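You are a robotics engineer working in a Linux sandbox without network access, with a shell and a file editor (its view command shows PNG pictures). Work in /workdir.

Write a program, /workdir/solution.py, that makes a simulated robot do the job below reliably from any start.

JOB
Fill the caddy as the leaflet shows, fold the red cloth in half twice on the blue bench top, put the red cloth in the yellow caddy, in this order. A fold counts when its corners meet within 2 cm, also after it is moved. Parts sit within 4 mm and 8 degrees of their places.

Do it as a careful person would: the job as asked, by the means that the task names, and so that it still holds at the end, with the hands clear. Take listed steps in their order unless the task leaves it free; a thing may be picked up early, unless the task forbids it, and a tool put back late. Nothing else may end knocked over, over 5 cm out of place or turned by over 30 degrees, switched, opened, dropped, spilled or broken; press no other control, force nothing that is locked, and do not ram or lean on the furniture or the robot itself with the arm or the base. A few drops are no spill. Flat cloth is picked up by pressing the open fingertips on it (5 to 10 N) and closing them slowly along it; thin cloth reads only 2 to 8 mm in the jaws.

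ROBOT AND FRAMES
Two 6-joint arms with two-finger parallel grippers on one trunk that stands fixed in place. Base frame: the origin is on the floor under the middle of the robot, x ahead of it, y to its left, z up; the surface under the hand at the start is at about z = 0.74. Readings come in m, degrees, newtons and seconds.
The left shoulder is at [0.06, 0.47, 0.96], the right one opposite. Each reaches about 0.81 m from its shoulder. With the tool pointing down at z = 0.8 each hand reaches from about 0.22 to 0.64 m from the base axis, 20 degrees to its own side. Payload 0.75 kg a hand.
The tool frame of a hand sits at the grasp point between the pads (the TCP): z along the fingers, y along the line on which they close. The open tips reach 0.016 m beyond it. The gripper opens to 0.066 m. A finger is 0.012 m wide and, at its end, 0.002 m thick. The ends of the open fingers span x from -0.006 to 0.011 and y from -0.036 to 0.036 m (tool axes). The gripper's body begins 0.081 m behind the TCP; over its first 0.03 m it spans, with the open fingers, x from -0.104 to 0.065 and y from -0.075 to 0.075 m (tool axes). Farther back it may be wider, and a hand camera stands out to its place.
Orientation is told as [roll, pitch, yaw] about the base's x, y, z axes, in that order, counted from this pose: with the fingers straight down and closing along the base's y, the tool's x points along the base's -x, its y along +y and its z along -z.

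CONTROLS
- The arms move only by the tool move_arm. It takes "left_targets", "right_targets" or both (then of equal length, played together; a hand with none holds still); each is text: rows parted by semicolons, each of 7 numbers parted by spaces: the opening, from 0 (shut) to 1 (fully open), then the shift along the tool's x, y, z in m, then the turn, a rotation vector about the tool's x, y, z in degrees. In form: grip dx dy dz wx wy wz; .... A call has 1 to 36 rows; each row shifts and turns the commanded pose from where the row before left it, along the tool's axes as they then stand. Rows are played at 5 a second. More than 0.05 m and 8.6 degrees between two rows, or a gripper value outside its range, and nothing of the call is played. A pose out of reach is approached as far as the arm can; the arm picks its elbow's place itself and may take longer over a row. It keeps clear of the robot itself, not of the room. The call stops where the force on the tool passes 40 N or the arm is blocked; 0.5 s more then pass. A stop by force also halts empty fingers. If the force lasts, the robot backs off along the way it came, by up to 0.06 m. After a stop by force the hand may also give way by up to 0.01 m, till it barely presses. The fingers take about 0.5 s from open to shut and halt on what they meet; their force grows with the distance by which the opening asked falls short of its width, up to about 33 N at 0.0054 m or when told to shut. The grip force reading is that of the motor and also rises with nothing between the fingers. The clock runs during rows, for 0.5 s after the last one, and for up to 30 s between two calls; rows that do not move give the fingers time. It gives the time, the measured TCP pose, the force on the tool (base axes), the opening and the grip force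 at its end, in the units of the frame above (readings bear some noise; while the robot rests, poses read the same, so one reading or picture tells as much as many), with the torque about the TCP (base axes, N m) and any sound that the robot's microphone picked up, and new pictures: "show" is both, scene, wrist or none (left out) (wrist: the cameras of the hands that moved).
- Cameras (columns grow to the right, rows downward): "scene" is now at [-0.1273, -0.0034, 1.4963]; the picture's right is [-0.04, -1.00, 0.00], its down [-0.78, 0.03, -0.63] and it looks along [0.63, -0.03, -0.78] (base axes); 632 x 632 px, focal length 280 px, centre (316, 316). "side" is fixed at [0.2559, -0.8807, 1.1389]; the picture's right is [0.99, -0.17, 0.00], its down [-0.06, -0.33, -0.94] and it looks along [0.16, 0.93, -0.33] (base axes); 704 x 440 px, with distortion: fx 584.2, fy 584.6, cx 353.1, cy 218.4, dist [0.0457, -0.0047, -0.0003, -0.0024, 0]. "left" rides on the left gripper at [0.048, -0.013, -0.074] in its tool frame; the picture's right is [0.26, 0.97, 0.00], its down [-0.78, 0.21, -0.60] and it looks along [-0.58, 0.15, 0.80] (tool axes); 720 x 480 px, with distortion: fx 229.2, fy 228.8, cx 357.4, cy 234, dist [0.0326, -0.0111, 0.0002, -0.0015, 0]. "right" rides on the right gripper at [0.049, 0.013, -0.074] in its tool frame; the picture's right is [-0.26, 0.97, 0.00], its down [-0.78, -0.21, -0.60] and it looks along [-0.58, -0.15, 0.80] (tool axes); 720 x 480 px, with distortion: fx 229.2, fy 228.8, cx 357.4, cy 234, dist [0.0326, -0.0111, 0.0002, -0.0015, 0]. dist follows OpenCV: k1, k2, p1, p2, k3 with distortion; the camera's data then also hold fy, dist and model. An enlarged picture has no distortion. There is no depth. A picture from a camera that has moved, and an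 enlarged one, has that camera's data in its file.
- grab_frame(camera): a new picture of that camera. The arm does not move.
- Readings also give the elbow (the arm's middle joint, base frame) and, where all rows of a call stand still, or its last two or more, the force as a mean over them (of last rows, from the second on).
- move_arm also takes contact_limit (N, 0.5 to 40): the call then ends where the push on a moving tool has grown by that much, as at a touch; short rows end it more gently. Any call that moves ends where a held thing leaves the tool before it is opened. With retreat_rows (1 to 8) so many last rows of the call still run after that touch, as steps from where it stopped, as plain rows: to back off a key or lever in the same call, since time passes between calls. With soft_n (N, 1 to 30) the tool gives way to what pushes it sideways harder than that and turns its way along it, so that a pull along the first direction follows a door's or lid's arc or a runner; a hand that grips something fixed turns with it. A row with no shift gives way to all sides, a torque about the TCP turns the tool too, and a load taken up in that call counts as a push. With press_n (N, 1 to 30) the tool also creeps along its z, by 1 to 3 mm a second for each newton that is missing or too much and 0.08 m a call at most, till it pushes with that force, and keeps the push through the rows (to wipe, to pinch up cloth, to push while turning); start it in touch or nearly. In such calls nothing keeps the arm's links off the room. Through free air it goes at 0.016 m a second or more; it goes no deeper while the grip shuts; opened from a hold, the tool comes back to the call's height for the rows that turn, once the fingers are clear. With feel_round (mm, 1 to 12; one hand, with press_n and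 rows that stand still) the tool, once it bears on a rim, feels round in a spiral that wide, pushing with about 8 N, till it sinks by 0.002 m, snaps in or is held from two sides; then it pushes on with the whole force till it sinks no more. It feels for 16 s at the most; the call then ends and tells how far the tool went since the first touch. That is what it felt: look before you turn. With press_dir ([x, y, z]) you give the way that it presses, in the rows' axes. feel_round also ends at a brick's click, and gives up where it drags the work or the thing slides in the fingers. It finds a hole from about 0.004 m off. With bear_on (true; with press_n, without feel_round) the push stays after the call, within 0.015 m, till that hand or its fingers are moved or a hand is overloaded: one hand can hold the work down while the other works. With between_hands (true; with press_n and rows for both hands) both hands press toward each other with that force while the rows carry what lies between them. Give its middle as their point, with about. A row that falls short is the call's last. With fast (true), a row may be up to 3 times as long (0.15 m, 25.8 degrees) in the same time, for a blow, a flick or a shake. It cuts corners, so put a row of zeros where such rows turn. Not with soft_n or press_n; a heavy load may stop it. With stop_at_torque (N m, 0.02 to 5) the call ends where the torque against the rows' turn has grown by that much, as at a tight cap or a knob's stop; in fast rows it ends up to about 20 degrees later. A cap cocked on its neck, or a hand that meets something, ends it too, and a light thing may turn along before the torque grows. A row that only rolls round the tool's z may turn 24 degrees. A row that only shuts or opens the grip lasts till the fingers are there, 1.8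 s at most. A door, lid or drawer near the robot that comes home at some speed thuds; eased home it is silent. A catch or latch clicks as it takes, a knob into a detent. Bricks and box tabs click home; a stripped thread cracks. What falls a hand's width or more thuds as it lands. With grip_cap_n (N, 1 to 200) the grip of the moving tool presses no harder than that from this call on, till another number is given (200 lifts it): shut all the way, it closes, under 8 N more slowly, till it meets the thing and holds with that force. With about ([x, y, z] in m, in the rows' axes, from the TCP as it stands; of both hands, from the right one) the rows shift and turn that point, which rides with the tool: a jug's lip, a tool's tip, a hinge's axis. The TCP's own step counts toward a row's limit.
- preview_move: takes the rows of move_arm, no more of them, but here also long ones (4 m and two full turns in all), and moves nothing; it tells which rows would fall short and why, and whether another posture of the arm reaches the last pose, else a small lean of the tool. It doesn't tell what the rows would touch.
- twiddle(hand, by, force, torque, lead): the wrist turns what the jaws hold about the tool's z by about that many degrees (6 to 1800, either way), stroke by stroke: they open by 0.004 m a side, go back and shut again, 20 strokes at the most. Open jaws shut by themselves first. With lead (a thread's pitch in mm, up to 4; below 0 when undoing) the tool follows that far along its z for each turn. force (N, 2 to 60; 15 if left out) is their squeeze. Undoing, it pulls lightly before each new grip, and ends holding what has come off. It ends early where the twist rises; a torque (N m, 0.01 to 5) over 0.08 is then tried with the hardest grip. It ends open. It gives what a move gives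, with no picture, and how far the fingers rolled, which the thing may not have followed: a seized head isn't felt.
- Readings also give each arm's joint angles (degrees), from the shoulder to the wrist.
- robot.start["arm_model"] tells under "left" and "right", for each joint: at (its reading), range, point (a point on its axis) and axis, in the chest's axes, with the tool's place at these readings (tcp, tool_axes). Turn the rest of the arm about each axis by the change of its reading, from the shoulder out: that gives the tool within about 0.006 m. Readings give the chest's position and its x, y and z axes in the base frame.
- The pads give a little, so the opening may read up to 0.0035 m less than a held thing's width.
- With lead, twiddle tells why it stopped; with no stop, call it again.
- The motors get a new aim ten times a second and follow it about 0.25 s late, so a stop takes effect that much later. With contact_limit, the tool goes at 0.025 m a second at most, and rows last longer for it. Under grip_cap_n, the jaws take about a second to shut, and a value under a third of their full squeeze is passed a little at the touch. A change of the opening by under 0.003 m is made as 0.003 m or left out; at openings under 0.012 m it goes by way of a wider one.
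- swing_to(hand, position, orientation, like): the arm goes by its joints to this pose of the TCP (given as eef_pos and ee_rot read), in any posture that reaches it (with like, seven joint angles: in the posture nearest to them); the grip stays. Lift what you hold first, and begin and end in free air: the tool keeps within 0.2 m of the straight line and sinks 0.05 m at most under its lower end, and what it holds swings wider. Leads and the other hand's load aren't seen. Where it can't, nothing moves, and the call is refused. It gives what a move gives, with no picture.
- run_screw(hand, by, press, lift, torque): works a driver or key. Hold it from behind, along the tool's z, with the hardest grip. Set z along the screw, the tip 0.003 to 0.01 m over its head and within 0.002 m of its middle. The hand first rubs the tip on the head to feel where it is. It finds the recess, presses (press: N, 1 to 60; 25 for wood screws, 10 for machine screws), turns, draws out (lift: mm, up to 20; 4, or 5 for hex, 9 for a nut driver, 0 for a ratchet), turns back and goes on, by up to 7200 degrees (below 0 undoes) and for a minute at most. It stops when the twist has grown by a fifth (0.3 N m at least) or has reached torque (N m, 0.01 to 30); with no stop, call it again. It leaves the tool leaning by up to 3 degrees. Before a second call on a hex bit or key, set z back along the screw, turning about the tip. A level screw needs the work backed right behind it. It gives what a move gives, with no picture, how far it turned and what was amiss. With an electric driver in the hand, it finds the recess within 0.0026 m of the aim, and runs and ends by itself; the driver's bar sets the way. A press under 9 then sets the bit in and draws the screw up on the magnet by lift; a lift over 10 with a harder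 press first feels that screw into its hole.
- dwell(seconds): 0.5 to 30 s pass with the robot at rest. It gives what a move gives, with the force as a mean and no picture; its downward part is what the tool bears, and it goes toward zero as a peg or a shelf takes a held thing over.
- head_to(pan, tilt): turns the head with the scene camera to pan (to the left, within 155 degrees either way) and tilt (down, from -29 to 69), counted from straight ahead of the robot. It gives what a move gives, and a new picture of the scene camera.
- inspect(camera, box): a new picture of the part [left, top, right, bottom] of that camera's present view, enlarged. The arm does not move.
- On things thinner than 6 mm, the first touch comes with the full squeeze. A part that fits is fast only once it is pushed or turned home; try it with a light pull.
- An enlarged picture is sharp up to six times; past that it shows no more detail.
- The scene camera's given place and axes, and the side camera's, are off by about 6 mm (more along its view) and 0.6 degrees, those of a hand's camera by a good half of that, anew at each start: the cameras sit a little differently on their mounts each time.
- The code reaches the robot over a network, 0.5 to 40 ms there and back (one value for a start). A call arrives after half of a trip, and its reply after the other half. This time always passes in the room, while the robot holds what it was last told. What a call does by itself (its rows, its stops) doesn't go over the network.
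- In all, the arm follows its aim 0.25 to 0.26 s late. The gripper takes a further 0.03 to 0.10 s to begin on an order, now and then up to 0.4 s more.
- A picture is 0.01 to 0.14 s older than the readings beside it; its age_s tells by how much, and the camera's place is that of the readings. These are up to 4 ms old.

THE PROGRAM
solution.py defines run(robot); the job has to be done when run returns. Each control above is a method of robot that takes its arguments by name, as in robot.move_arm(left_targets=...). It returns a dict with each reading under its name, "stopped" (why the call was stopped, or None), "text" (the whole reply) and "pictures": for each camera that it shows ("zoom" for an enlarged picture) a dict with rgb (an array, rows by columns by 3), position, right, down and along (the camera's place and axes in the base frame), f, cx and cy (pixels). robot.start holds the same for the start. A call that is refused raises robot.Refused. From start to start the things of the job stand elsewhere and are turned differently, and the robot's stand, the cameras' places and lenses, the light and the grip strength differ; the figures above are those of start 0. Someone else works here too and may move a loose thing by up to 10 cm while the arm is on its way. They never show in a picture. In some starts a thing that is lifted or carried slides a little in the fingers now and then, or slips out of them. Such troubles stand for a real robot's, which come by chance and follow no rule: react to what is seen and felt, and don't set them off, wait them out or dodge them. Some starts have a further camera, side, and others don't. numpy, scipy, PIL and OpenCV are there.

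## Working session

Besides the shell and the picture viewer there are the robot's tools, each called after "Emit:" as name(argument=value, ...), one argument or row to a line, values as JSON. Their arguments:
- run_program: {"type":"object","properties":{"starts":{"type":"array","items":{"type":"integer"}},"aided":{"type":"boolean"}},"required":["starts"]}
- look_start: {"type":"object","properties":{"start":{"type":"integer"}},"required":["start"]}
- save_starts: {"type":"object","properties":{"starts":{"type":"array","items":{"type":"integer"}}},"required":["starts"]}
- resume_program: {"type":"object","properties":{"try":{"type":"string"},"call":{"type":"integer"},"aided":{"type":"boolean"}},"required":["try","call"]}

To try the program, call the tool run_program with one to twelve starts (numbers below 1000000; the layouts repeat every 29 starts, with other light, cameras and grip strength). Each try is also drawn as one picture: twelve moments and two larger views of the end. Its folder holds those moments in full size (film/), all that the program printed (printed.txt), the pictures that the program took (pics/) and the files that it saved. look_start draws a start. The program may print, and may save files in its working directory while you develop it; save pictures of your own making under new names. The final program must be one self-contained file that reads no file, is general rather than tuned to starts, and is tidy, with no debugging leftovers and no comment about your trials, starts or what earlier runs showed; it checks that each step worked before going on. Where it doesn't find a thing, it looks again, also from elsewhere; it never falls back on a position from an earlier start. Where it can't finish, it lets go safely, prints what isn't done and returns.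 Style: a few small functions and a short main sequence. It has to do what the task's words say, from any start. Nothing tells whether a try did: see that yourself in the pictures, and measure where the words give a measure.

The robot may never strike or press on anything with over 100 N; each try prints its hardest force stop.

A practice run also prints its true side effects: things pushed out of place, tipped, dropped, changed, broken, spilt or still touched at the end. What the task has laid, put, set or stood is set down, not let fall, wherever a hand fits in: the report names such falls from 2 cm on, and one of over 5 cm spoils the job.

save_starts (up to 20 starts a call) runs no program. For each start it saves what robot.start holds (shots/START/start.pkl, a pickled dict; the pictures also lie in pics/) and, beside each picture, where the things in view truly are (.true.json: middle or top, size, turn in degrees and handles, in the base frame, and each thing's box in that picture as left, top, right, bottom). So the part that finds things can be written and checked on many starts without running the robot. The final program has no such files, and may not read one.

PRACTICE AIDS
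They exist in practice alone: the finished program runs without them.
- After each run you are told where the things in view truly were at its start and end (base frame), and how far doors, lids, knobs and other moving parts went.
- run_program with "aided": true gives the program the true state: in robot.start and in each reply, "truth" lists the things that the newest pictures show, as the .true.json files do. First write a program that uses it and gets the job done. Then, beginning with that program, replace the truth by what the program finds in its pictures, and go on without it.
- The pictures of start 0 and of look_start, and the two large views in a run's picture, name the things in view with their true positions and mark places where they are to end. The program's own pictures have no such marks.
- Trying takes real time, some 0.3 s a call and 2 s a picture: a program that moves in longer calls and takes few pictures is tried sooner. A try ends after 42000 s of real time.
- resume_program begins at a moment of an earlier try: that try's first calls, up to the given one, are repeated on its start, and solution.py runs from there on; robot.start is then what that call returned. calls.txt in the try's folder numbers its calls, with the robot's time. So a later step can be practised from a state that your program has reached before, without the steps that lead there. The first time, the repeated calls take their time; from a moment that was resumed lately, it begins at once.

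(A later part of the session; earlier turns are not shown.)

```bash
cd /workdir && cat src/a_base.py src/b_item.py src/g_main.py
```

```text
"""Fill the sampling caddy, fold the cloth twice and lay it in the caddy.

Poses are 4 x 4 matrices in the base frame; lengths are in metres.
"""
import collections
import contextlib
import itertools
import re

import cv2
import numpy as np
from scipy.spatial.transform import Rotation

inv, norm, rad = np.linalg.inv, np.linalg.norm, np.radians
UP = np.array([0.0, 0.0, 1.0])
DOWN = np.diag([-1.0, 1.0, -1.0])   # the tool's axes with the fingers straight down
TIP = np.array([[1, 0, 0, 0.0025], [0, 1, 0, 0], [0, 0, 1, 0.016], [0, 0, 0, 1]])   # between the fingertips
BENCH = 0.74
RIM = 0.034                         # height of the caddy's block of holes
WALL = 0.0255                       # height of the caddy's walls
FLOOR = 0.005                       # height of the caddy's floor
BAY = np.array([-0.028, 0, FLOOR])  # the middle of the caddy's open bay
HOLES = {                           # x, y and radius in the caddy's frame, as the leaflet shows
    "red": (0.1, -0.099, 0.0185), "green": (0.1, -0.052, 0.0185),
    "blue": (0.1, -0.005, 0.0185), "purple": (0.1, 0.042, 0.0185),
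    "spirit": (0.1, 0.079, 0.0134), "thermometer": (0.0825, 0.109, 0.0077),
    "marker": (0.1175, 0.109, 0.0077)}


class Trouble(Exception):
    """A step did not work."""


class Halt(Trouble):
    """A move was cut short."""


# ---------------------------------------------------------------- geometry

def turn(vector):
    return Rotation.from_rotvec(vector).as_matrix()


def frame(axes=np.eye(3), origin=(0, 0, 0)):
    pose = np.eye(4)
    pose[:3, :3], pose[:3, 3] = axes, origin
    return pose


def nudge(step):
    """The pose of a shift and a rotation vector."""
    return frame(turn(step[3:6]), step[:3])


def twist(pose):
    return np.r_[pose[:3, 3], Rotation.from_matrix(pose[:3, :3]).as_rotvec()]


def apply(pose, points):
    return np.asarray(points) @ pose[:3, :3].T + pose[:3, 3]


def apply_each(poses, edges):
    return np.einsum("kij,snj->skni", poses[:, :3, :3], edges) + poses[:, None, :3, 3]


def shifted(pose, by):
    return frame(pose[:3, :3], pose[:3, 3] + by)


def gap(start, goal):
    """Shift and rotation vector from one pose to another, in base axes."""
    return np.r_[(goal - start)[:3, 3], twist(goal @ inv(start))[3:]]


def blend(start, goal, share):
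    step = gap(start, goal) * share
    return frame(turn(step[3:]) @ start[:3, :3], start[:3, 3] + step[:3])


def unit(vector):
    return vector / (norm(vector, axis=-1, keepdims=True) + 1e-12)


def heading(vector):
    return np.arctan2(vector[1], vector[0])


def along(angle):
    return np.array([np.cos(angle), np.sin(angle), 0.0])


def tool_pose(point, yaw, tilt=0.0):
    """The fingers lean from straight down toward `yaw` and close level, across it."""
    return frame(turn(UP * yaw) @ turn([0, -tilt, 0]) @ DOWN, point)


def tip_pose(point, yaw, tilt=0.0, roll=0.0):
    """The same with the fingertips at the point, and rolled about the level line along `yaw`."""
    return frame(turn(along(yaw) * roll) @ tool_pose(point, yaw, tilt)[:3, :3], point) @ inv(TIP)


def leaned(pose, spin):
    """A tool's pose turned about its fingertips."""
    tips = pose @ TIP
    return frame(turn(spin) @ tips[:3, :3], tips[:3, 3]) @ inv(TIP)


def on_bench(point, yaw=0.0):
    return frame(turn(UP * yaw), (point[0], point[1], BENCH))


def slopes(function, at):
    """The value of a function and its Jacobian."""
    value = function(at)
    return value, np.stack([(function(at + 1e-5 * e) - value) / 1e-5 for e in np.eye(len(at))], 1)


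# ---------------------------------------------------------------- the parts

Part = collections.namedtuple("Part", "name cap body height radius shoulder cap_radius cap_foot grip shiny", defaults=[False])
BOTTLE = (0.085, 0.0177, 0.06, 0.0135, 0.07, 0.087)
PEN = (0.125, 0.0067, 0.1, 0.0077, 0.1, 0.114)
PARTS = [*(Part(colour, colour, "white", *BOTTLE) for colour in ("purple", "blue", "green", "red")),
         Part("spirit", "black", "black", 0.089, 0.0124, 0.062, 0.0095, 0.072, 0.089, shiny=True),
         Part("thermometer", "orange", "grey", *PEN, shiny=True), Part("marker", "black", "black", *PEN)]

UPRIGHT = [np.eye(3)]               # the axes of a part that stands, and of one that has fallen over
LYING = [turn(UP * yaw) @ turn([0, np.pi / 2, 0]) for yaw in rad(np.arange(0, 360, 6))]

PALETTE = [                         # how things show, in shade and in gloss
    ("bench", 130, 155, 180), ("bench", 158, 176, 200), ("white", 215, 215, 215), ("grey", 115, 120, 132),
    ("black", 55, 52, 56), ("black", 85, 84, 90), ("yellow", 200, 175, 50), ("yellow", 235, 225, 150),
    ("yellow", 160, 130, 30), ("orange", 225, 135, 50), ("orange", 230, 160, 95), ("purple", 170, 88, 208),
    ("purple", 170, 122, 205), ("blue", 70, 125, 215), ("blue", 105, 155, 230), ("green", 80, 187, 117),
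    ("green", 104, 182, 146), ("red", 217, 86, 85), ("red", 225, 135, 133)]


def colours(view):
    """For each pixel, the name of the nearest colour of the palette; the bench sets the white balance."""
    def tone(rgb):
        return np.log(np.asarray(rgb) + 12) @ [[1.6, 0, 0.15], [-1.6, 1, 0.15], [0, -1, 0.15]]

    ahead = view.on_plane(np.indices(view.rgb.shape[:2])[::-1].transpose(1, 2, 0), BENCH)[..., 0]
    bench = view.rgb[(view.rgb[..., 2] > 1.1 * view.rgb[..., 0] + 5) & (ahead > 0.25) & (ahead < 0.85)]
    gains = PALETTE[0][1:] / np.median(bench, 0) if len(bench) else np.ones(3)
    tones = tone(view.rgb * np.sqrt(gains * gains.mean()))
    return np.array([name for name, *_ in PALETTE])[np.argmin([norm(tones - tone(rgb), axis=2) for _, *rgb in PALETTE], 0)]


def coverage(view, mask, feet, axis, heights, widths):
    """For each foot of a part, the share of points at these heights and sideways offsets that fall on the mask."""
    sides = unit(np.cross(axis, feet - view.pose[:3, 3]))[:, None]
    height, width = np.array(list(itertools.product(heights, widths))).T[..., None]
    return np.nan_to_num(sample(mask.astype(np.float32), view.pixel(feet[:, None] + axis * height + sides * width))).mean(1)


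def ground(view, tones):
    """Where a picture shows the bench, the caddy or the cloth."""
    return (tones == "bench") | (yellowness(view.rgb) > 0.17) | (redness(view.rgb) > 0.2)


def likeness(view, masks, part, feet, axis):
    """For each foot, how well the masks of cap, body and ground fit on and round the part, from 0 to 1."""
    def share(which, heights, widths):
        return coverage(view, masks[which], feet, axis, heights, widths)

    cap, body = np.linspace(part.cap_foot, part.height, 4), np.linspace(part.height - 0.08, part.cap_foot - 0.025, 5)
    inside, outside = np.array([-0.7, 0, 0.7]), np.array([-1, 1])
    return (share(0, cap, inside * part.cap_radius) * (0.4 + 0.6 * share(1, body, inside * part.radius))
            * (1 - share(0, cap, outside * (part.cap_radius + 0.004)))
            * (1 - share(0, [part.height + 1.5 * part.cap_radius + 0.004], inside * part.cap_radius) / 2)
            * (1 - share(1, body, outside * (part.radius + 0.004)))
            * (1 if axis[2] > 0.5 else 0.3 + 0.7 * share(2, np.r_[body, cap], outside * (part.radius + 0.012))))


def find_part(view, part, attitudes):
    """The likeliest poses of a part in a picture, best first; it is UPRIGHT or LYING."""
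    tones = colours(view)
    gloss = (tones == "white") & (part.shiny and attitudes is LYING)
    masks, cap = (tones == part.cap, (tones == part.body) | gloss, ground(view, tones)), (part.cap_foot + part.height) / 2
    height = BENCH + 0.002 + (cap if attitudes is UPRIGHT else part.radius)
    caps = view.on_plane(np.argwhere(masks[0][::2, ::2])[:, ::-1] * 2, height)
    caps = caps[(caps[:, 0] > 0.17) & (caps[:, 0] < 0.8)][:30000]
    caps = caps[::1 + len(caps) * len(attitudes) // 200000]
    scores = np.array([likeness(view, masks, part, caps - axes[:, 2] * cap, axes[:, 2]) for axes in attitudes if len(caps)])
    for _ in range(4):
        if scores.max(initial=0) > 0.15:
            which, where = np.unravel_index(scores.argmax(), scores.shape)
            yield frame(attitudes[which], caps[where]) @ frame(origin=-UP * cap)
            scores = scores * (norm(caps - caps[where], axis=1) > 0.03)


def cap_cover(view, part, pose):
    """The share of a part's cap that shows in its colour."""
    return coverage(view, colours(view) == part.cap, pose[None, :3, 3], pose[:3, 2],
                    np.linspace(part.cap_foot + 0.003, part.height, 5), np.linspace(-0.6, 0.6, 5) * part.cap_radius)[0]


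def plausible(view, part, pose):
    """Whether the cap has its colour there, and a fallen part has bench, caddy or cloth on both sides."""
    beside = coverage(view, ground(view, colours(view)), pose[None, :3, 3], pose[:3, 2],
                      np.linspace(-0.015, part.height + 0.015, 9), np.array([-1, 1]) * (part.radius + 0.015))
    return cap_cover(view, part, pose) > 0.22 and (pose[2, 2] > 0.5 or beside[0] > 0.5)


def settled(view, part, pose):
    """A part's seen pose, made upright; or else made level and slid along the line of sight onto the bench."""
    axes, cap, eye = UPRIGHT[0], apply(pose, UP * part.grip), view.pose[:3, 3]
    if pose[2, 2] < 0.5:
        axes = turn(UP * heading(pose[:, 2])) @ LYING[0]
        cap = eye + (cap - eye) * (BENCH + 0.002 + part.radius - eye[2]) / (cap - eye)[2]
    return frame(axes, cap) @ frame(origin=-UP * part.grip)


def part_edges(part, eye):
    """Short edges on a part's outline and under its cap, seen from a point; all in the part's frame."""
    facing, edges = heading(eye), []
    for radius, low, high in ((part.radius, 0.001, part.shoulder), (part.cap_radius, part.cap_foot, part.height - 0.001)):
        half = np.arccos(min(radius / norm(eye[:2]), 1))
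        for side, z in itertools.product((-half, half), np.arange(low + 0.002, high - 0.002, 0.002)):
            edges.append([along(facing + side) * radius + UP * (z + end) for end in (0, 0.0005)])
        rims = [(low, eye[2] > 0 or low > 0.001)] + [(high, eye[2] < high)] * (low > 0.001)
        for z, near in rims:
            for angle in np.linspace(-half, half, 20) if near else np.linspace(half, 2 * np.pi - half, 28):
                edges.append([along(facing + angle + end) * radius + UP * z for end in (-0.02, 0.02)])
    return np.transpose(edges, (1, 0, 2))


def contrast(before, after):
    """Over 1 where two colours differ clearly."""
    return norm(before - after, axis=-1) / (0.0125 * (before + after).mean(-1) + 2)


def fit_part(view, part, pose, spread):
    """A part's pose (origin at its foot) fitted to a picture, and the share of its edges there that were met.

    The spread bounds the shift of its top and its lean from the given pose.
    """
    edges = part_edges(part, apply(inv(pose), view.pose[:3, 3])) - UP * part.height
    smooth, blurred = (cv2.GaussianBlur(view.rgb, (0, 0), sigma) for sigma in (1, 2.5))
    steps = np.random.default_rng(0).uniform(-1, 1, (3000, 6)) * np.r_[spread, 0]
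    tops = pose @ frame(origin=UP * part.height) @ np.array([nudge(step) for step in steps])
    middle, normal = middles(view.pixel(apply_each(tops, edges[:, ::2])))
    scores = np.nansum(np.minimum(contrast(sample(blurred, middle + 2 * normal), sample(blurred, middle - 2 * normal)), 6), 1)

    def strength(pixels):
        rows = sample(smooth, pixels)
        return np.log2(1 + contrast(rows[:, :-4], rows[:, 4:]))

    fits = []
    for top in tops[np.argsort(-scores)[:6]]:
        x, _, met = fit_edges(lambda x: view.pixel(apply(top @ nudge(np.r_[x, 0]), edges)), strength,
                              np.array(spread) / 2, (10, 6, 4, 3, 3))
        top = top @ nudge(np.r_[x, 0])
        shown = np.isfinite(sample(smooth[..., 0], view.pixel(apply(top, edges)))).mean()
        fits.append((top @ frame(origin=-UP * part.height), met.mean() / max(shown, 0.6)))
    return max(fits, key=lambda fit: fit[1])


def fit_foot(view, part, pose, foot):
    """A shiny part mirrors what is under it, so its foot shows well only against a dark hole; edges beyond the
    expected foot are shadows. Gives the pose, leaned about the grip, whose foot lies on such an edge, and how clear that is."""
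    facing = heading(apply(inv(pose), view.pose[:3, 3]))
    arc = [along(facing + angle) * part.radius + UP * 0.001 for angle in np.linspace(-0.7, 0.7, 15)]
    leans = np.arange(-33, 8) * 0.002
    poses = np.array([pose @ frame(turn(along(facing - np.pi / 2) * lean), UP * part.grip) @ frame(origin=-UP * part.grip)
                      for lean in leans + apply(inv(pose), foot) @ along(facing) / part.grip])
    red = np.log(sample(view.rgb[..., 0] + 10, view.pixel(apply_each(poses, np.array([arc]))[0])))
    drops = np.fmax(np.percentile(red[:-4] - red[4:], 20, axis=1), 0.15 * (leans[2:-2] == 0))
    return poses[2 + drops.argmax()], drops.max()


def fit_near(view, part, pose):
    """The same for a part near a pose; where its edges are faint, the search starts from its colours."""
    fits = [fit_part(view, part, pose, (0.015, 0.015, 0.009, 0.02, 0.02))]
    if fits[0][1] < 0.55:
        fits += [fit_part(view, part, pose, spread)
                 for spread in ((0.027, 0.027, 0.012, 0.03, 0.03), (0.012, 0.012, 0.009, 0.13, 0.13))]
        seeded = [fit_part(view, part, guess, (0.004, 0.004, 0.008, 0.02, 0.02))
                  for guess in find_part(view, part, UPRIGHT if pose[2, 2] > 0.5 else LYING)]
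        fits += [fit for fit in seeded if norm((fit[0] - pose)[:2, 3]) < 0.03]
    return max(fits, key=lambda fit: fit[1])


# ---------------------------------------------------------------- the job

def withdraw(cell):
    """Let go safely: what a hand holds is lowered first."""
    for arm in cell.arms:
        with contextlib.suppress(Trouble, cell.robot.Refused):
            drop = (arm.tip() if arm.held is None else (arm.hand() @ arm.held)[:3, 3])[2] - BENCH - 0.01
            if arm.grip == 0 and arm.reading("finger_gap") > 0.001 and drop > 0.01:
                arm.move(arm.eased(shifted(arm.hand(), -UP * drop)), contact_limit=15)
        with contextlib.suppress(Trouble, cell.robot.Refused):
            arm.held = None
            arm.jaws(max(arm.grip, 0.7))
            if arm.tip()[2] < BENCH + 0.15:
                rise(arm)


def persist(cell, step, *arguments, till=None):
    """Take a step with the cloth, and anew after a mishap; `till` looks whether it has worked."""
    for _ in range(3):
        try:
            outcome = step(cell, *arguments)
            if till is None:
                return outcome
        except Trouble as trouble:
            print(f"{trouble}; trying again")
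            withdraw(cell)
        if till and till():
            return
    raise Trouble(f"the step '{step.__name__.replace('_', ' ')}' doesn't work")


def halved(cell, size, side):
    """Whether the cloth, which had that depth and width, is now half as long on one side."""
    cloth = see_cloth(cell)
    seen = np.array([cloth.depth, cloth.width])
    if np.abs(seen - size / (1 + np.eye(2)[side])).max() < 0.035:
        return True
    if np.abs(seen - size).max() < 0.06:
        return False
    raise Trouble("the cloth is out of shape")


def in_bay(cell):
    """Whether the cloth lies in the caddy's bay."""
    cloth = see_cloth(cell)
    cloth_truth(cell,'bay',F=cell.caddy@frame(origin=BAY)) #DEV
    return norm((apply(inv(cell.caddy), cloth.middle) - BAY)[:2]) < 0.07


def make_room(cell):
    """Slide the caddy to the right where it would keep the right hand from the cloth."""
    overview(cell)
    cell.home = cell.caddy
    if right_limit(cell) > 0.08:
        haul(cell, [shifted(cell.home, EY * (limit - right_limit(cell))) for limit in (0.02, 0.04, 0.06, 0.07, 0.08)], 0.018)


def fold(cell):
    make_room(cell)
    flat = see_cloth(cell)
    size = np.array([flat.depth, flat.width])
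    persist(cell, first_fold, flat.depth, till=lambda: halved(cell, size, 0))
    cell.more=dict(size=size,home=cell.home); save(cell,'fold1') #DEV
    persist(cell, second_fold, persist(cell, Brink, END_GRIP), till=lambda: halved(cell, size / (2, 1), 1))


def put_away(cell):
    """Slide the caddy within the left hand's reach, and lay the cloth in it."""
    haul(cell, BERTHS, 0.018)
    recalibrate(cell.left)
    errors = cell.left.errors
    persist(cell, turn_cloth)
    cell.more=dict(home=cell.home,errors=errors); save(cell,'turned') #DEV
    persist(cell, lay_in, persist(cell, Brink, CORNER_GRIP), errors, till=lambda: in_bay(cell))


def slide_back(cell):
    if cell.home is not None:
        haul(cell, [cell.home], 0.026)


def check(cell):
    """Look it all over; a part that has left its hole is put back."""
    missing = [part.name for part in PARTS if not (seated(cell, part) or stow(cell, part))] + ["cloth"] * (not in_bay(cell))
    if missing:
        raise Trouble(f"not seen in the caddy: {', '.join(missing)}")


def run(robot):
    cell = Cell(robot)
    todo = {"fill the caddy": fill, "fold the cloth": fold, "put the cloth in the caddy": put_away,
            "slide the caddy back": slide_back, "check it all": check}
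    try:
        _note(robot.start) #DEV
        survey(cell)
        if TRUTH: cell.G=to_scene(cell) #DEV
        for arm in cell.arms:
            calibrate(arm)
        for name, step in list(todo.items()):
            step(cell)
            del todo[name]
            save(cell,step.__name__) #DEV
        print("The job is done.")
    except Exception as trouble:
        import traceback; print(traceback.format_exc()[-900:]) #DEV
        withdraw(cell)
            slide_back(cell)
            todo.pop("slide the caddy back", None)
        print(f"Stopped, because {trouble}. Not done: {', '.join(todo)}.")
```

```bash
cd /workdir && cat src/d_fill.py
```

```text
# ---------------------------------------------------------------- filling the caddy

CARRY = 0.135                       # how far a part is lifted to pass over the others
BODY = list(itertools.product(np.linspace(-0.11, 0.07, 13), np.linspace(-0.08, 0.08, 12), [-0.081]))   # the gripper's underside


def corners_round(part, pose, margin):
    reach = part.radius + margin
    return apply(pose, list(itertools.product((-reach, reach), (-reach, reach), (-0.01, part.height + 0.005))))


def seat(caddy, part):
    """A part's pose in its hole."""
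    return caddy @ frame(origin=(*HOLES[part.name][:2], FLOOR))


def grasp(part, foot, yaw, tilt):
    return tool_pose(foot + UP * part.grip, yaw, tilt)


def placing(goal, grip, yaw):
    """The tool's pose, at about that yaw, that puts a part on the goal; grip is the tool's pose in the part's frame."""
    return goal @ frame(turn(UP * (yaw + np.pi / 2 - heading((goal @ grip)[:, 1])))) @ grip


def approach(arm, hand):
    """Two poses on the way to a grip: high over the parts, and just behind it."""
    hover = hand @ frame(origin=(0, 0, -0.055))
    return arm.raised(hover, max(0.06, BENCH + 0.2 - hover[2, 3])), hover


def work_area(cell):
    y = cell.caddy[1, 3]
    return np.array(list(itertools.product((0.2, 0.7), (y - 0.36, y + 0.5), (BENCH, BENCH + 0.12))))


def overview(cell):
    """A scene picture of the work area; if the caddy has been moved, it is found anew."""
    cell.clear()
    if abs(cell.reply["head pan, tilt"][0]) > 5:
        cell.turn_head(0)
    view, corners = cell.scene(work_area(cell)), caddy_corners(cell.caddy)
    eye, _, met = fit_caddy(view, cell.caddy, (0.003, 0.005))
    keep('over',view,cell.right,PARTS[0],T=dict(TRUTH),G=getattr(cell,'G',None)) #DEV
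    print('over',met.sum(),np.abs(view.pixel(corners, eye) - view.pixel(corners)).max().round(1)) #DEV
    if met.sum() < 80 or np.abs(view.pixel(corners, eye) - view.pixel(corners)).max() > 3:
        survey(cell)
        view = cell.scene(work_area(cell))
    return view


def lookouts(cell, view):
    """Pictures to search in, each with its camera: the scene's, then the hands' from above."""
    yield view, cell.scene
    for arm, aside, tilt in ((cell.right, 0, 15), (cell.left, 0.35, 15), (cell.right, 0.05, -10)):
        y = np.clip(cell.caddy[1, 3] + aside, arm.shoulder[1] - 0.4, arm.shoulder[1] + 0.4)
        arm.swing(arm.raised(tool_pose((0.3, y, 1.1), 0, rad(tilt)), 0))
        yield arm.look(work_area(cell)), arm.look
        arm.park()


def seated(cell, part):
    """Whether a part shows where it belongs: its cap to the scene camera, or else its outline to any."""
    goal = seat(cell.caddy, part)
    print('seated',part.name,round(cap_cover(cell.scene(corners_round(part, goal, 0.03)), part, goal),2),err(cell,part,goal)) #DEV
    for _, camera in lookouts(cell, None):
        view = camera(corners_round(part, goal, 0.03))
        if camera == cell.scene and cap_cover(view, part, goal) > 0.3:
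            return True
        pose, share = fit_part(view, part, goal, (0.004, 0.004, 0.003, 0.003, 0.003))
        print('  outline',round(share,2),round(cap_cover(view, part, pose),2)) #DEV
        if share > 0.42 and cap_cover(view, part, pose) > 0.1:
            return True
    return False


def candidates(cell, scene, part):
    """Poses in which a part seems to stand, or else to lie, each with the share of its edges that were met."""
    for attitudes, spread, leans in ((UPRIGHT, (0.012, 0.012, 0.003), (0.003, 0.06)), (LYING, (0.003, 0.008, 0.008), [0.1])):
        for view, camera in lookouts(cell, scene):
            for guess in find_part(view, part, attitudes):
                close = camera(corners_round(part, guess, 0.03))
                for lean in leans:
                    pose, share = fit_part(close, part, guess, (*spread, lean, lean))
                    keep('cand',close,cell.right,part,fit=pose,guess=guess,G=getattr(cell,'G',None)) #DEV
                    print('cand',part.name,lean,round(share,2),pose[:3,3],pose[:3,2]) #DEV
                    if share > 0.47 and plausible(close, part, pose):
                        yield settled(close, part, pose), share


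def locate(cell, scene, part, tried):
    """A part's pose, or None. Faint candidates, and those tried in vain, count only if no better one turns up."""
    best, merit = None, 0
    for pose, share in candidates(cell, scene, part):
        share -= 0.13 * sum(norm((pose - other)[:3, 3]) < 0.03 and abs(pose - other)[2, 2] < 0.5 for other in tried)
        if share > merit:
            best, merit = pose, share
        if merit > 0.55:
            break
    cell.clear()
    return best


def awkwardness(arm, part, foot, yaw, tilt):
    """How awkward it is to hold a standing part in this way; inf if the arm can't."""
    pose = grasp(part, foot, yaw, tilt)
    swerve, stretch = np.arccos(np.cos(yaw - arm.bearing(foot))), arm.stretch(shifted(pose, UP * 0.04))
    bend = arm.bend(pose)
    if swerve > rad(160) - 2 * tilt * (tilt > rad(20)) or not 0.2 + 0.25 * np.sin(tilt) < stretch <= STRETCH or bend < 0.2:
        return np.inf
    to_eye = unit(((pose @ arm.mount)[:3, 3] - foot)[:2])
    ways = [(seat(arm.cell.caddy, other)[:3, 3] - foot)[:2] for other in PARTS[:PARTS.index(part)]]
    hidden = any(norm(way) < 0.055 and unit(way) @ to_eye > 0.7 for way in ways)
    strain = 10 * max(0, stretch - 0.555) + 2 * max(0, 0.35 - bend)
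    return tilt + swerve * (0.05 + tilt) + strain + hidden


def plan(arm, part, start, goal, tilts):
    """The least awkward way to move a part between two points: the tool's pose in the part's frame and its yaw
    at the goal. None if there is no way."""
    yaws, ways = rad(np.arange(0, 360, 10)), []
    for tilt in rad(tilts):
        costs = np.array([[awkwardness(arm, part, foot, yaw, tilt) for yaw in yaws] for foot in (start, goal)])
        ways.append((costs.min(1).sum(), tilt, *yaws[costs.argmin(1)]))
    cost, tilt, yaw, end_yaw = min(ways)
    return (grasp(part, 0, yaw, tilt), end_yaw) if cost < np.inf else None


def free_spots(cell, view):
    """Points of the bench and of the caddy's bay with nothing near them."""
    tones = colours(view)
    bench = np.array(list(itertools.product(np.arange(0.28, 0.56, 0.02), np.arange(-0.7, 0.3, 0.02), [BENCH])))
    bay = apply(cell.caddy, list(itertools.product((-0.09, -0.06, -0.03), (-0.08, -0.04, 0, 0.04, 0.08), [FLOOR])))
    round_them = [along(angle) * reach for angle in rad(np.arange(0, 360, 20)) for reach in (0.01, 0.022, 0.034)]
    return np.concatenate([spots[sample(np.float32(tones == colour), view.pixel(spots[:, None] + round_them)).min(1) > 0.5]
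                           for spots, colour in ((bench, "bench"), (bay, "yellow"))])


def choose_move(cell, spots, part, foot):
    """Arm, goal, grip and last yaw for a standing part: into the hole if that can be done, else to a better place."""
    goal = seat(cell.caddy, part)
    for arm in (cell.right, cell.left):
        way = plan(arm, part, foot, goal[:3, 3], range(0, 31, 5))
        if way and (arm is cell.right or arm.stretch(placing(goal, *way)) < 0.56):
            return arm, goal, *way
    top = UP * (part.grip + 0.04)
    arm = min(cell.arms, key=lambda arm: arm.least_tilt(foot + top) + (arm is cell.left) * 0.1)

    def by_way_of(spot):
        """The lean that the move to a spot needs, and how awkward it is to set down there and to take up again."""
        tilt, again = max(arm.least_tilt(at + top) for at in (foot, spot)), cell.right.least_tilt(spot + top)
        if tilt + again == np.inf:
            return np.inf, tilt
        return (min(awkwardness(arm, part, spot, arm.bearing(spot) + swerve, tilt) for swerve in (-0.5, 0, 0.5))
                + 2 * awkwardness(cell.right, part, spot, cell.right.bearing(spot), again)
                + 0.2 * norm(spot - foot) + 5 * max(0, 0.33 - spot[0])), tilt

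    costs, tilts = np.reshape([by_way_of(spot) for spot in spots], (-1, 2)).T
    for i in np.argsort(costs)[:np.isfinite(costs).sum()]:
        way = plan(arm, part, foot, spots[i], np.degrees(tilts[i]) + np.arange(0, 7, 2))
        if way:
            return arm, frame(origin=spots[i]), *way
    raise Trouble(f"no arm can move the {part.name}")


def choose_rescue(cell, spots, part, pose, view):
    """The same for a part that has fallen over. Leaning fingers stand it up by its cap;
    where they have no room, it is first taken by its body and laid elsewhere."""
    busy = view.blank(np.float32(~np.isin(colours(view), ("bench", "yellow"))), Cloth(view).outline)
    busy = cv2.blur(view.blank(busy, corners_round(part, pose, 0.005)), (7, 7))
    by_cap = [tip_pose((0.6 * part.cap_radius, 0, part.cap_foot + 0.004), 0, tilt) for tilt in rad([60, 70])]
    by_body = [tip_pose((0.6 * part.radius, 0, 0.6 * part.shoulder), 0, tilt, roll)
               for tilt in rad([90, 70, 110]) for roll in (0, np.pi)]
    places = [frame(turn(UP * yaw), spot) for spot in sorted(spots, key=lambda spot: norm(spot - pose[:3, 3]))
              for yaw in rad(np.arange(0, 360, 15))]

    def works(arm, hand):
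        body = apply(hand, BODY)
        crowded = (sample(busy, view.pixel(body)[None])[0] > 0.5) & (body[:, 2] < BENCH + 0.095)
        return not crowded.any() and all(map(arm.manages, (hand, *approach(arm, hand), arm.raised(hand, CARRY))))

    def beds(arm):
        for place in places:
            near = [place @ frame(LYING[i]) @ frame(origin=(-part.radius, 0, -part.height / 2)) for i in (0, -2, 2)]
            ends = apply(near[0], [UP * 0, UP * part.height])
            if norm(spots[:, None] - ends, axis=2).min(0).max() < 0.027 and all(works(arm, bed @ by_cap[1]) for bed in near):
                yield near[0]

    for grip, arm in itertools.product(by_cap + by_body, (cell.right, cell.left)):
        if works(arm, pose @ grip):
            for goal in places if grip[2, 3] > part.shoulder else beds(arm):
                if works(arm, goal @ grip):
                    return arm, goal, grip, heading((goal @ grip)[:, 1]) - np.pi / 2
    raise Trouble(f"no arm can pick up the fallen {part.name}")


def take(arm, part, pose, grip):
    """Grip a part, with the tool at that pose in its frame, and lift it."""
    high, hover = approach(arm, pose @ grip)
    width = 2 * (part.cap_radius if grip[2, 3] > part.shoulder else part.radius)
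    arm.swing(high)
    arm.grip = width / 0.066 + 0.33
    arm.move(hover)
    view = arm.look(corners_round(part, pose, 0.025))
    seen, share = fit_near(view, part, pose)
    keep('take',view,arm,part,fit=seen,guess=pose) #DEV
    print('take',part.name,arm.side,round(share,2),(gap(pose,seen)*U).round(1)) #DEV
    if share < 0.45:
        raise Trouble(f"the {part.name} is no longer there")
    goal = settled(view, part, seen) @ grip @ frame(origin=(-0.0015, 0, 0))
    arm.move(goal @ frame(origin=(0, 0, -0.012)), step=0.02)
    arm.settle(goal, 0.0025, 3)
    arm.jaws(*np.arange(arm.grip - 0.07, (width - 0.002) / 0.066, -0.055), 0, 0, grip_cap_n=25)
    say(arm,'shut',goal) #DEV
    if not width - 0.005 < arm.reading("finger_gap") < 2 * part.radius + 0.004:
        raise Trouble(f"the fingers missed the {part.name}")
    hand = arm.hand()
    arm.held = inv(hand) @ settled(view, part, seen)
    arm.move(shifted(hand, UP * 0.034), arm.raised(hand, CARRY), step=0.015)


def sight_held(arm, part, sightings, hole=()):
    """Measure how the part lies in the fingers, in a picture that also holds the points round its hole.
    Reflections and edges behind it can mislead, so of the weighted sightings the one nearest to the others counts."""
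    hand, weight = arm.hand(), 1
    view = arm.look([*corners_round(part, hand @ arm.held, 0.02), *hole])
    pose, share = fit_part(view, part, hand @ arm.held, (0.004, 0.004, 0.004, 0.03, 0.03))
    slid, more = max((fit_part(view, part, hand @ arm.held, (0.008, 0.008, 0.02, lean, lean)) for lean in (0.03, 0.25)),
                     key=lambda fit: fit[1])
    print('held',TRUTH.get(N[part.name],{}).get('tilt'),round(share,2),round(more,2),(twist(inv(hand@arm.held)@pose)*U).round(1),(twist(inv(hand@arm.held)@slid)*U).round(1),'foot',(apply(inv(hand),pose[:3,3])*1e3).round(1),'cap',(apply(inv(hand)@pose,UP*part.grip)*1e3).round(1)) #DEV
    if max(share, more) < 0.45:
        raise Trouble(f"the {part.name} isn't seen in the fingers")
    if more > share + 0.12:
        pose, sightings[:] = slid, [(inv(hand) @ slid, 0)]
    if part.shiny and len(hole):
        pose, clearness = fit_foot(view, part, pose, (hand @ sightings[-1][0])[:3, 3])
        print('  foot',round(clearness,2),(apply(inv(hand),pose[:3,3])*1e3).round(1)) #DEV
        weight = (clearness / 0.085) ** 2
    keep('held',view,arm,part,fit=pose,guess=hand@arm.held) #DEV
    sightings.insert(0, (inv(hand) @ pose, weight))
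    arm.held = min((held for held, _ in sightings),
                   key=lambda held: sum(weight * norm((held - other)[:3, 3]) for other, weight in sightings))
    return view


def sight_hole(arm, part, goal, sightings):
    """Look at the held part over the caddy. Gives its seat as the arm would go to it, if enough of the caddy shows."""
    caddy = arm.cell.caddy
    view = sight_held(arm, part, sightings, corners_round(part, seat(caddy, part), 0.04)[::2] + UP * RIM)
    eye, _, met = fit_caddy(view, caddy)
    print('hole',met.sum(),(gap(view.pose,eye)*U).round(1),((seat(view.pose @ inv(eye) @ caddy, part)-goal)[:3,3]*1e3).round(1)) #DEV
    return seat(view.pose @ inv(eye) @ caddy, part) if met.sum() >= 20 else goal


def hold_over(arm, goal, yaw, height):
    return arm.raised(placing(goal, inv(arm.held), yaw), height)


def lower(arm, goal, mouth):
    """Lower the held part's foot to the goal, or till it meets something; it is brought dead on line
    at the height of the hole's mouth. Gives the height that is left, and the aim and the pose of the first touch."""
    lagging, foot, touch = 0, (arm.hand() @ arm.held)[:3, 3], (arm.aim, arm.hand())
    for _ in range(40):
        miss, height = goal[:3, 3] - foot, foot[2] - goal[2, 3]
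        if height < 0.001 or lagging > 0.0045:
            break
        inside = height < mouth - 0.005
        off_line = 0 < height - mouth < 0.005 and norm(miss[:2]) > 0.0006 and lagging < 0.002
        drop = min(height, 0.005) if inside else 0 if off_line else 0.002
        hand = arm.hand()
        due = foot + arm.creep(arm.held[:3, 3], np.r_[miss[:2] * (0 if inside else 0.8), -drop])
        if lagging < 0.0018:
            touch = arm.aim, hand
        foot = (arm.hand() @ arm.held)[:3, 3]
        lagging = max(0, 0.9 * lagging + foot[2] - due[2])
        print('  low',((foot-goal[:3,3])*1e3).round(1),drop,round(lagging*1e3,1),arm.reading('force')) #DEV
    return foot[2] - goal[2, 3], touch


def let_go(arm, room):
    """Open by so much, undo any spring of the arm to the side, and withdraw."""
    hand = arm.hand()
    arm.jaws(*np.minimum((np.r_[0.003, 0.007, room] + arm.reading("finger_gap")) / 0.066, 1))
    say(arm,'opened',hand) #DEV
    arm.held = None
    arm.settle(shifted(hand, UP * (arm.hand() - hand)[2, 3]), 0.003, 2)
    arm.move(arm.raised(hand, 0.035), arm.raised(hand, 0.09), step=0.015)


def feel_in(arm, goal):
    """Feel round for the hole with a part that bears on its rim. Gives the height that is left."""
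    arm.cell.call("move_arm", **{f"{arm.side}_targets": "0 0 0 0 0 0 0; 0 0 0 0 0 0 0"},
                  press_n=5, feel_round=4, press_dir=(-arm.hand()[2, :3]).tolist())
    arm.aim, arm.stopped = arm.read(), True
    return (arm.hand() @ arm.held - goal)[2, 3]


def insert(arm, part, yaw):
    """Put the held part into its hole."""
    goal, mouth = seat(arm.cell.caddy, part), RIM - FLOOR
    arm.carry(hold_over(arm, goal, yaw, CARRY))
    for attempt in range(4):
        sightings = [(arm.held, 1)]
        for height in (0.055, 0.035 - 0.004 * attempt, 0.012):
            arm.move(hold_over(arm, goal, yaw, mouth + height), step=0.015)
            goal = sight_hole(arm, part, goal, sightings)
        left, _ = lower(arm, goal, mouth)
        print('left',part.name,round(left*1e3,1)) #DEV
        if 0.008 < left < mouth - 0.006:
            left, _ = lower(arm, goal, mouth)
            print('again',part.name,round(left*1e3,1)) #DEV
        if left > 0.012:
            left = feel_in(arm, goal)
            print('felt-in',part.name,round(left*1e3,1)) #DEV
        if left < 0.012:
            return let_go(arm, 0.011)
        arm.move(arm.raised(arm.hand(), 0.03), step=0.01)
    raise Trouble(f"the {part.name} doesn't go into its hole")


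def set_down(arm, part, goal, yaw):
    """Set the held part down on the bench."""
    arm.carry(hold_over(arm, goal, yaw, CARRY))
    sightings = [(arm.held, 1)]
    for height in (0.06, 0.03):
        arm.move(hold_over(arm, goal, yaw, height), step=0.015)
        with contextlib.suppress(Trouble):
            sight_held(arm, part, sightings)
    arm.move(hold_over(arm, goal, yaw, 0.014), step=0.015)
    _, (light, plumb) = lower(arm, frame(origin=(*(arm.hand() @ arm.held)[:2, 3], goal[2, 3] - 0.003 - 0.017 * goal[2, 2])), -1)
    arm.cell.play({arm: [(light, arm.grip)]})
    say(arm,'eased',plumb) #DEV
    for _ in range(3):                  # the touch pushes the hand aside, which leans the part
        astray = np.r_[(plumb - arm.hand())[:2, 3], 0]
        if norm(astray) > 0.001:
            arm.creep(np.zeros(3), astray)
            say(arm,'plumb',plumb) #DEV
    if TRUTH: arm.cell.scene(corners_round(part,goal,.03)); print('stood',part.name,err(arm.cell,part,goal)) #DEV
    let_go(arm, 0.028)


def recover(arm, part, spots):
    """After a mishap: stand a part that is still held by its cap on a free spot, and withdraw."""
    with contextlib.suppress(Trouble):
        hand = arm.hand()
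        if arm.held is None or arm.reading("finger_gap") < 0.008:
            return let_go(arm, 0.015)
        for spot in sorted(spots, key=lambda spot: norm(spot - hand[:3, 3])):
            goal, grip, yaw = frame(origin=spot), inv(arm.held), arm.bearing(spot)
            if grip[2, 3] > part.shoulder and arm.manages(shifted(placing(goal, grip, yaw), UP * 0.03)):
                arm.move(arm.raised(hand, 0.034), arm.raised(hand, 0.08), step=0.015)
                return set_down(arm, part, goal, yaw)
    withdraw(arm.cell)


def move_on(cell, view, part, pose):
    """Move a part on from a pose. Tells whether it went to its hole."""
    spots = free_spots(cell, view)
    arm, goal, grip, yaw = (choose_move(cell, spots, part, pose[:3, 3]) if pose[2, 2] > 0.5 else
                            choose_rescue(cell, spots, part, pose, view))
    print('plan',arm.side,goal[:3,3],np.degrees([np.arccos(-grip[2,2]),heading((pose@grip)[:,1])-np.pi/2,yaw]).round(),'LYING'*int(pose[2,2]<.5)) #DEV
    direct = np.allclose(goal, seat(cell.caddy, part))
    try:
        take(arm, part, pose, grip)
        insert(arm, part, yaw) if direct else set_down(arm, part, goal, yaw)
    except Trouble:
        recover(arm, part, spots)
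        raise
    return direct


def stow(cell, part):
    """Bring a part into its hole, by way of the bench where no one grip reaches both places. Tells whether it is in."""
    view, tried = overview(cell), []
    for _ in range(10):
        pose, direct = locate(cell, view, part, tried), False
        if pose is None:
            break
        print('loc',part.name,pose[:3,3],err(cell,part,pose)) #DEV
        try:
            direct = move_on(cell, view, part, pose)
        except Trouble as trouble:
            print(f"{trouble}; trying again")
            tried.append(pose)
        view = overview(cell)
        if direct and seated(cell, part):
            return True
        if len(tried) == 4:
            break
    return False


def fill(cell):
    """Stow the four bottles, then the rest. A part that can't be had is tried again once others are out of its way."""
    left = list(PARTS)
    for part in PARTS[:4] + PARTS * 2:
        if part in left and stow(cell, part):
            left.remove(part)
    if left:
        raise Trouble(f"not in its hole: {', '.join(part.name for part in left)}")
```

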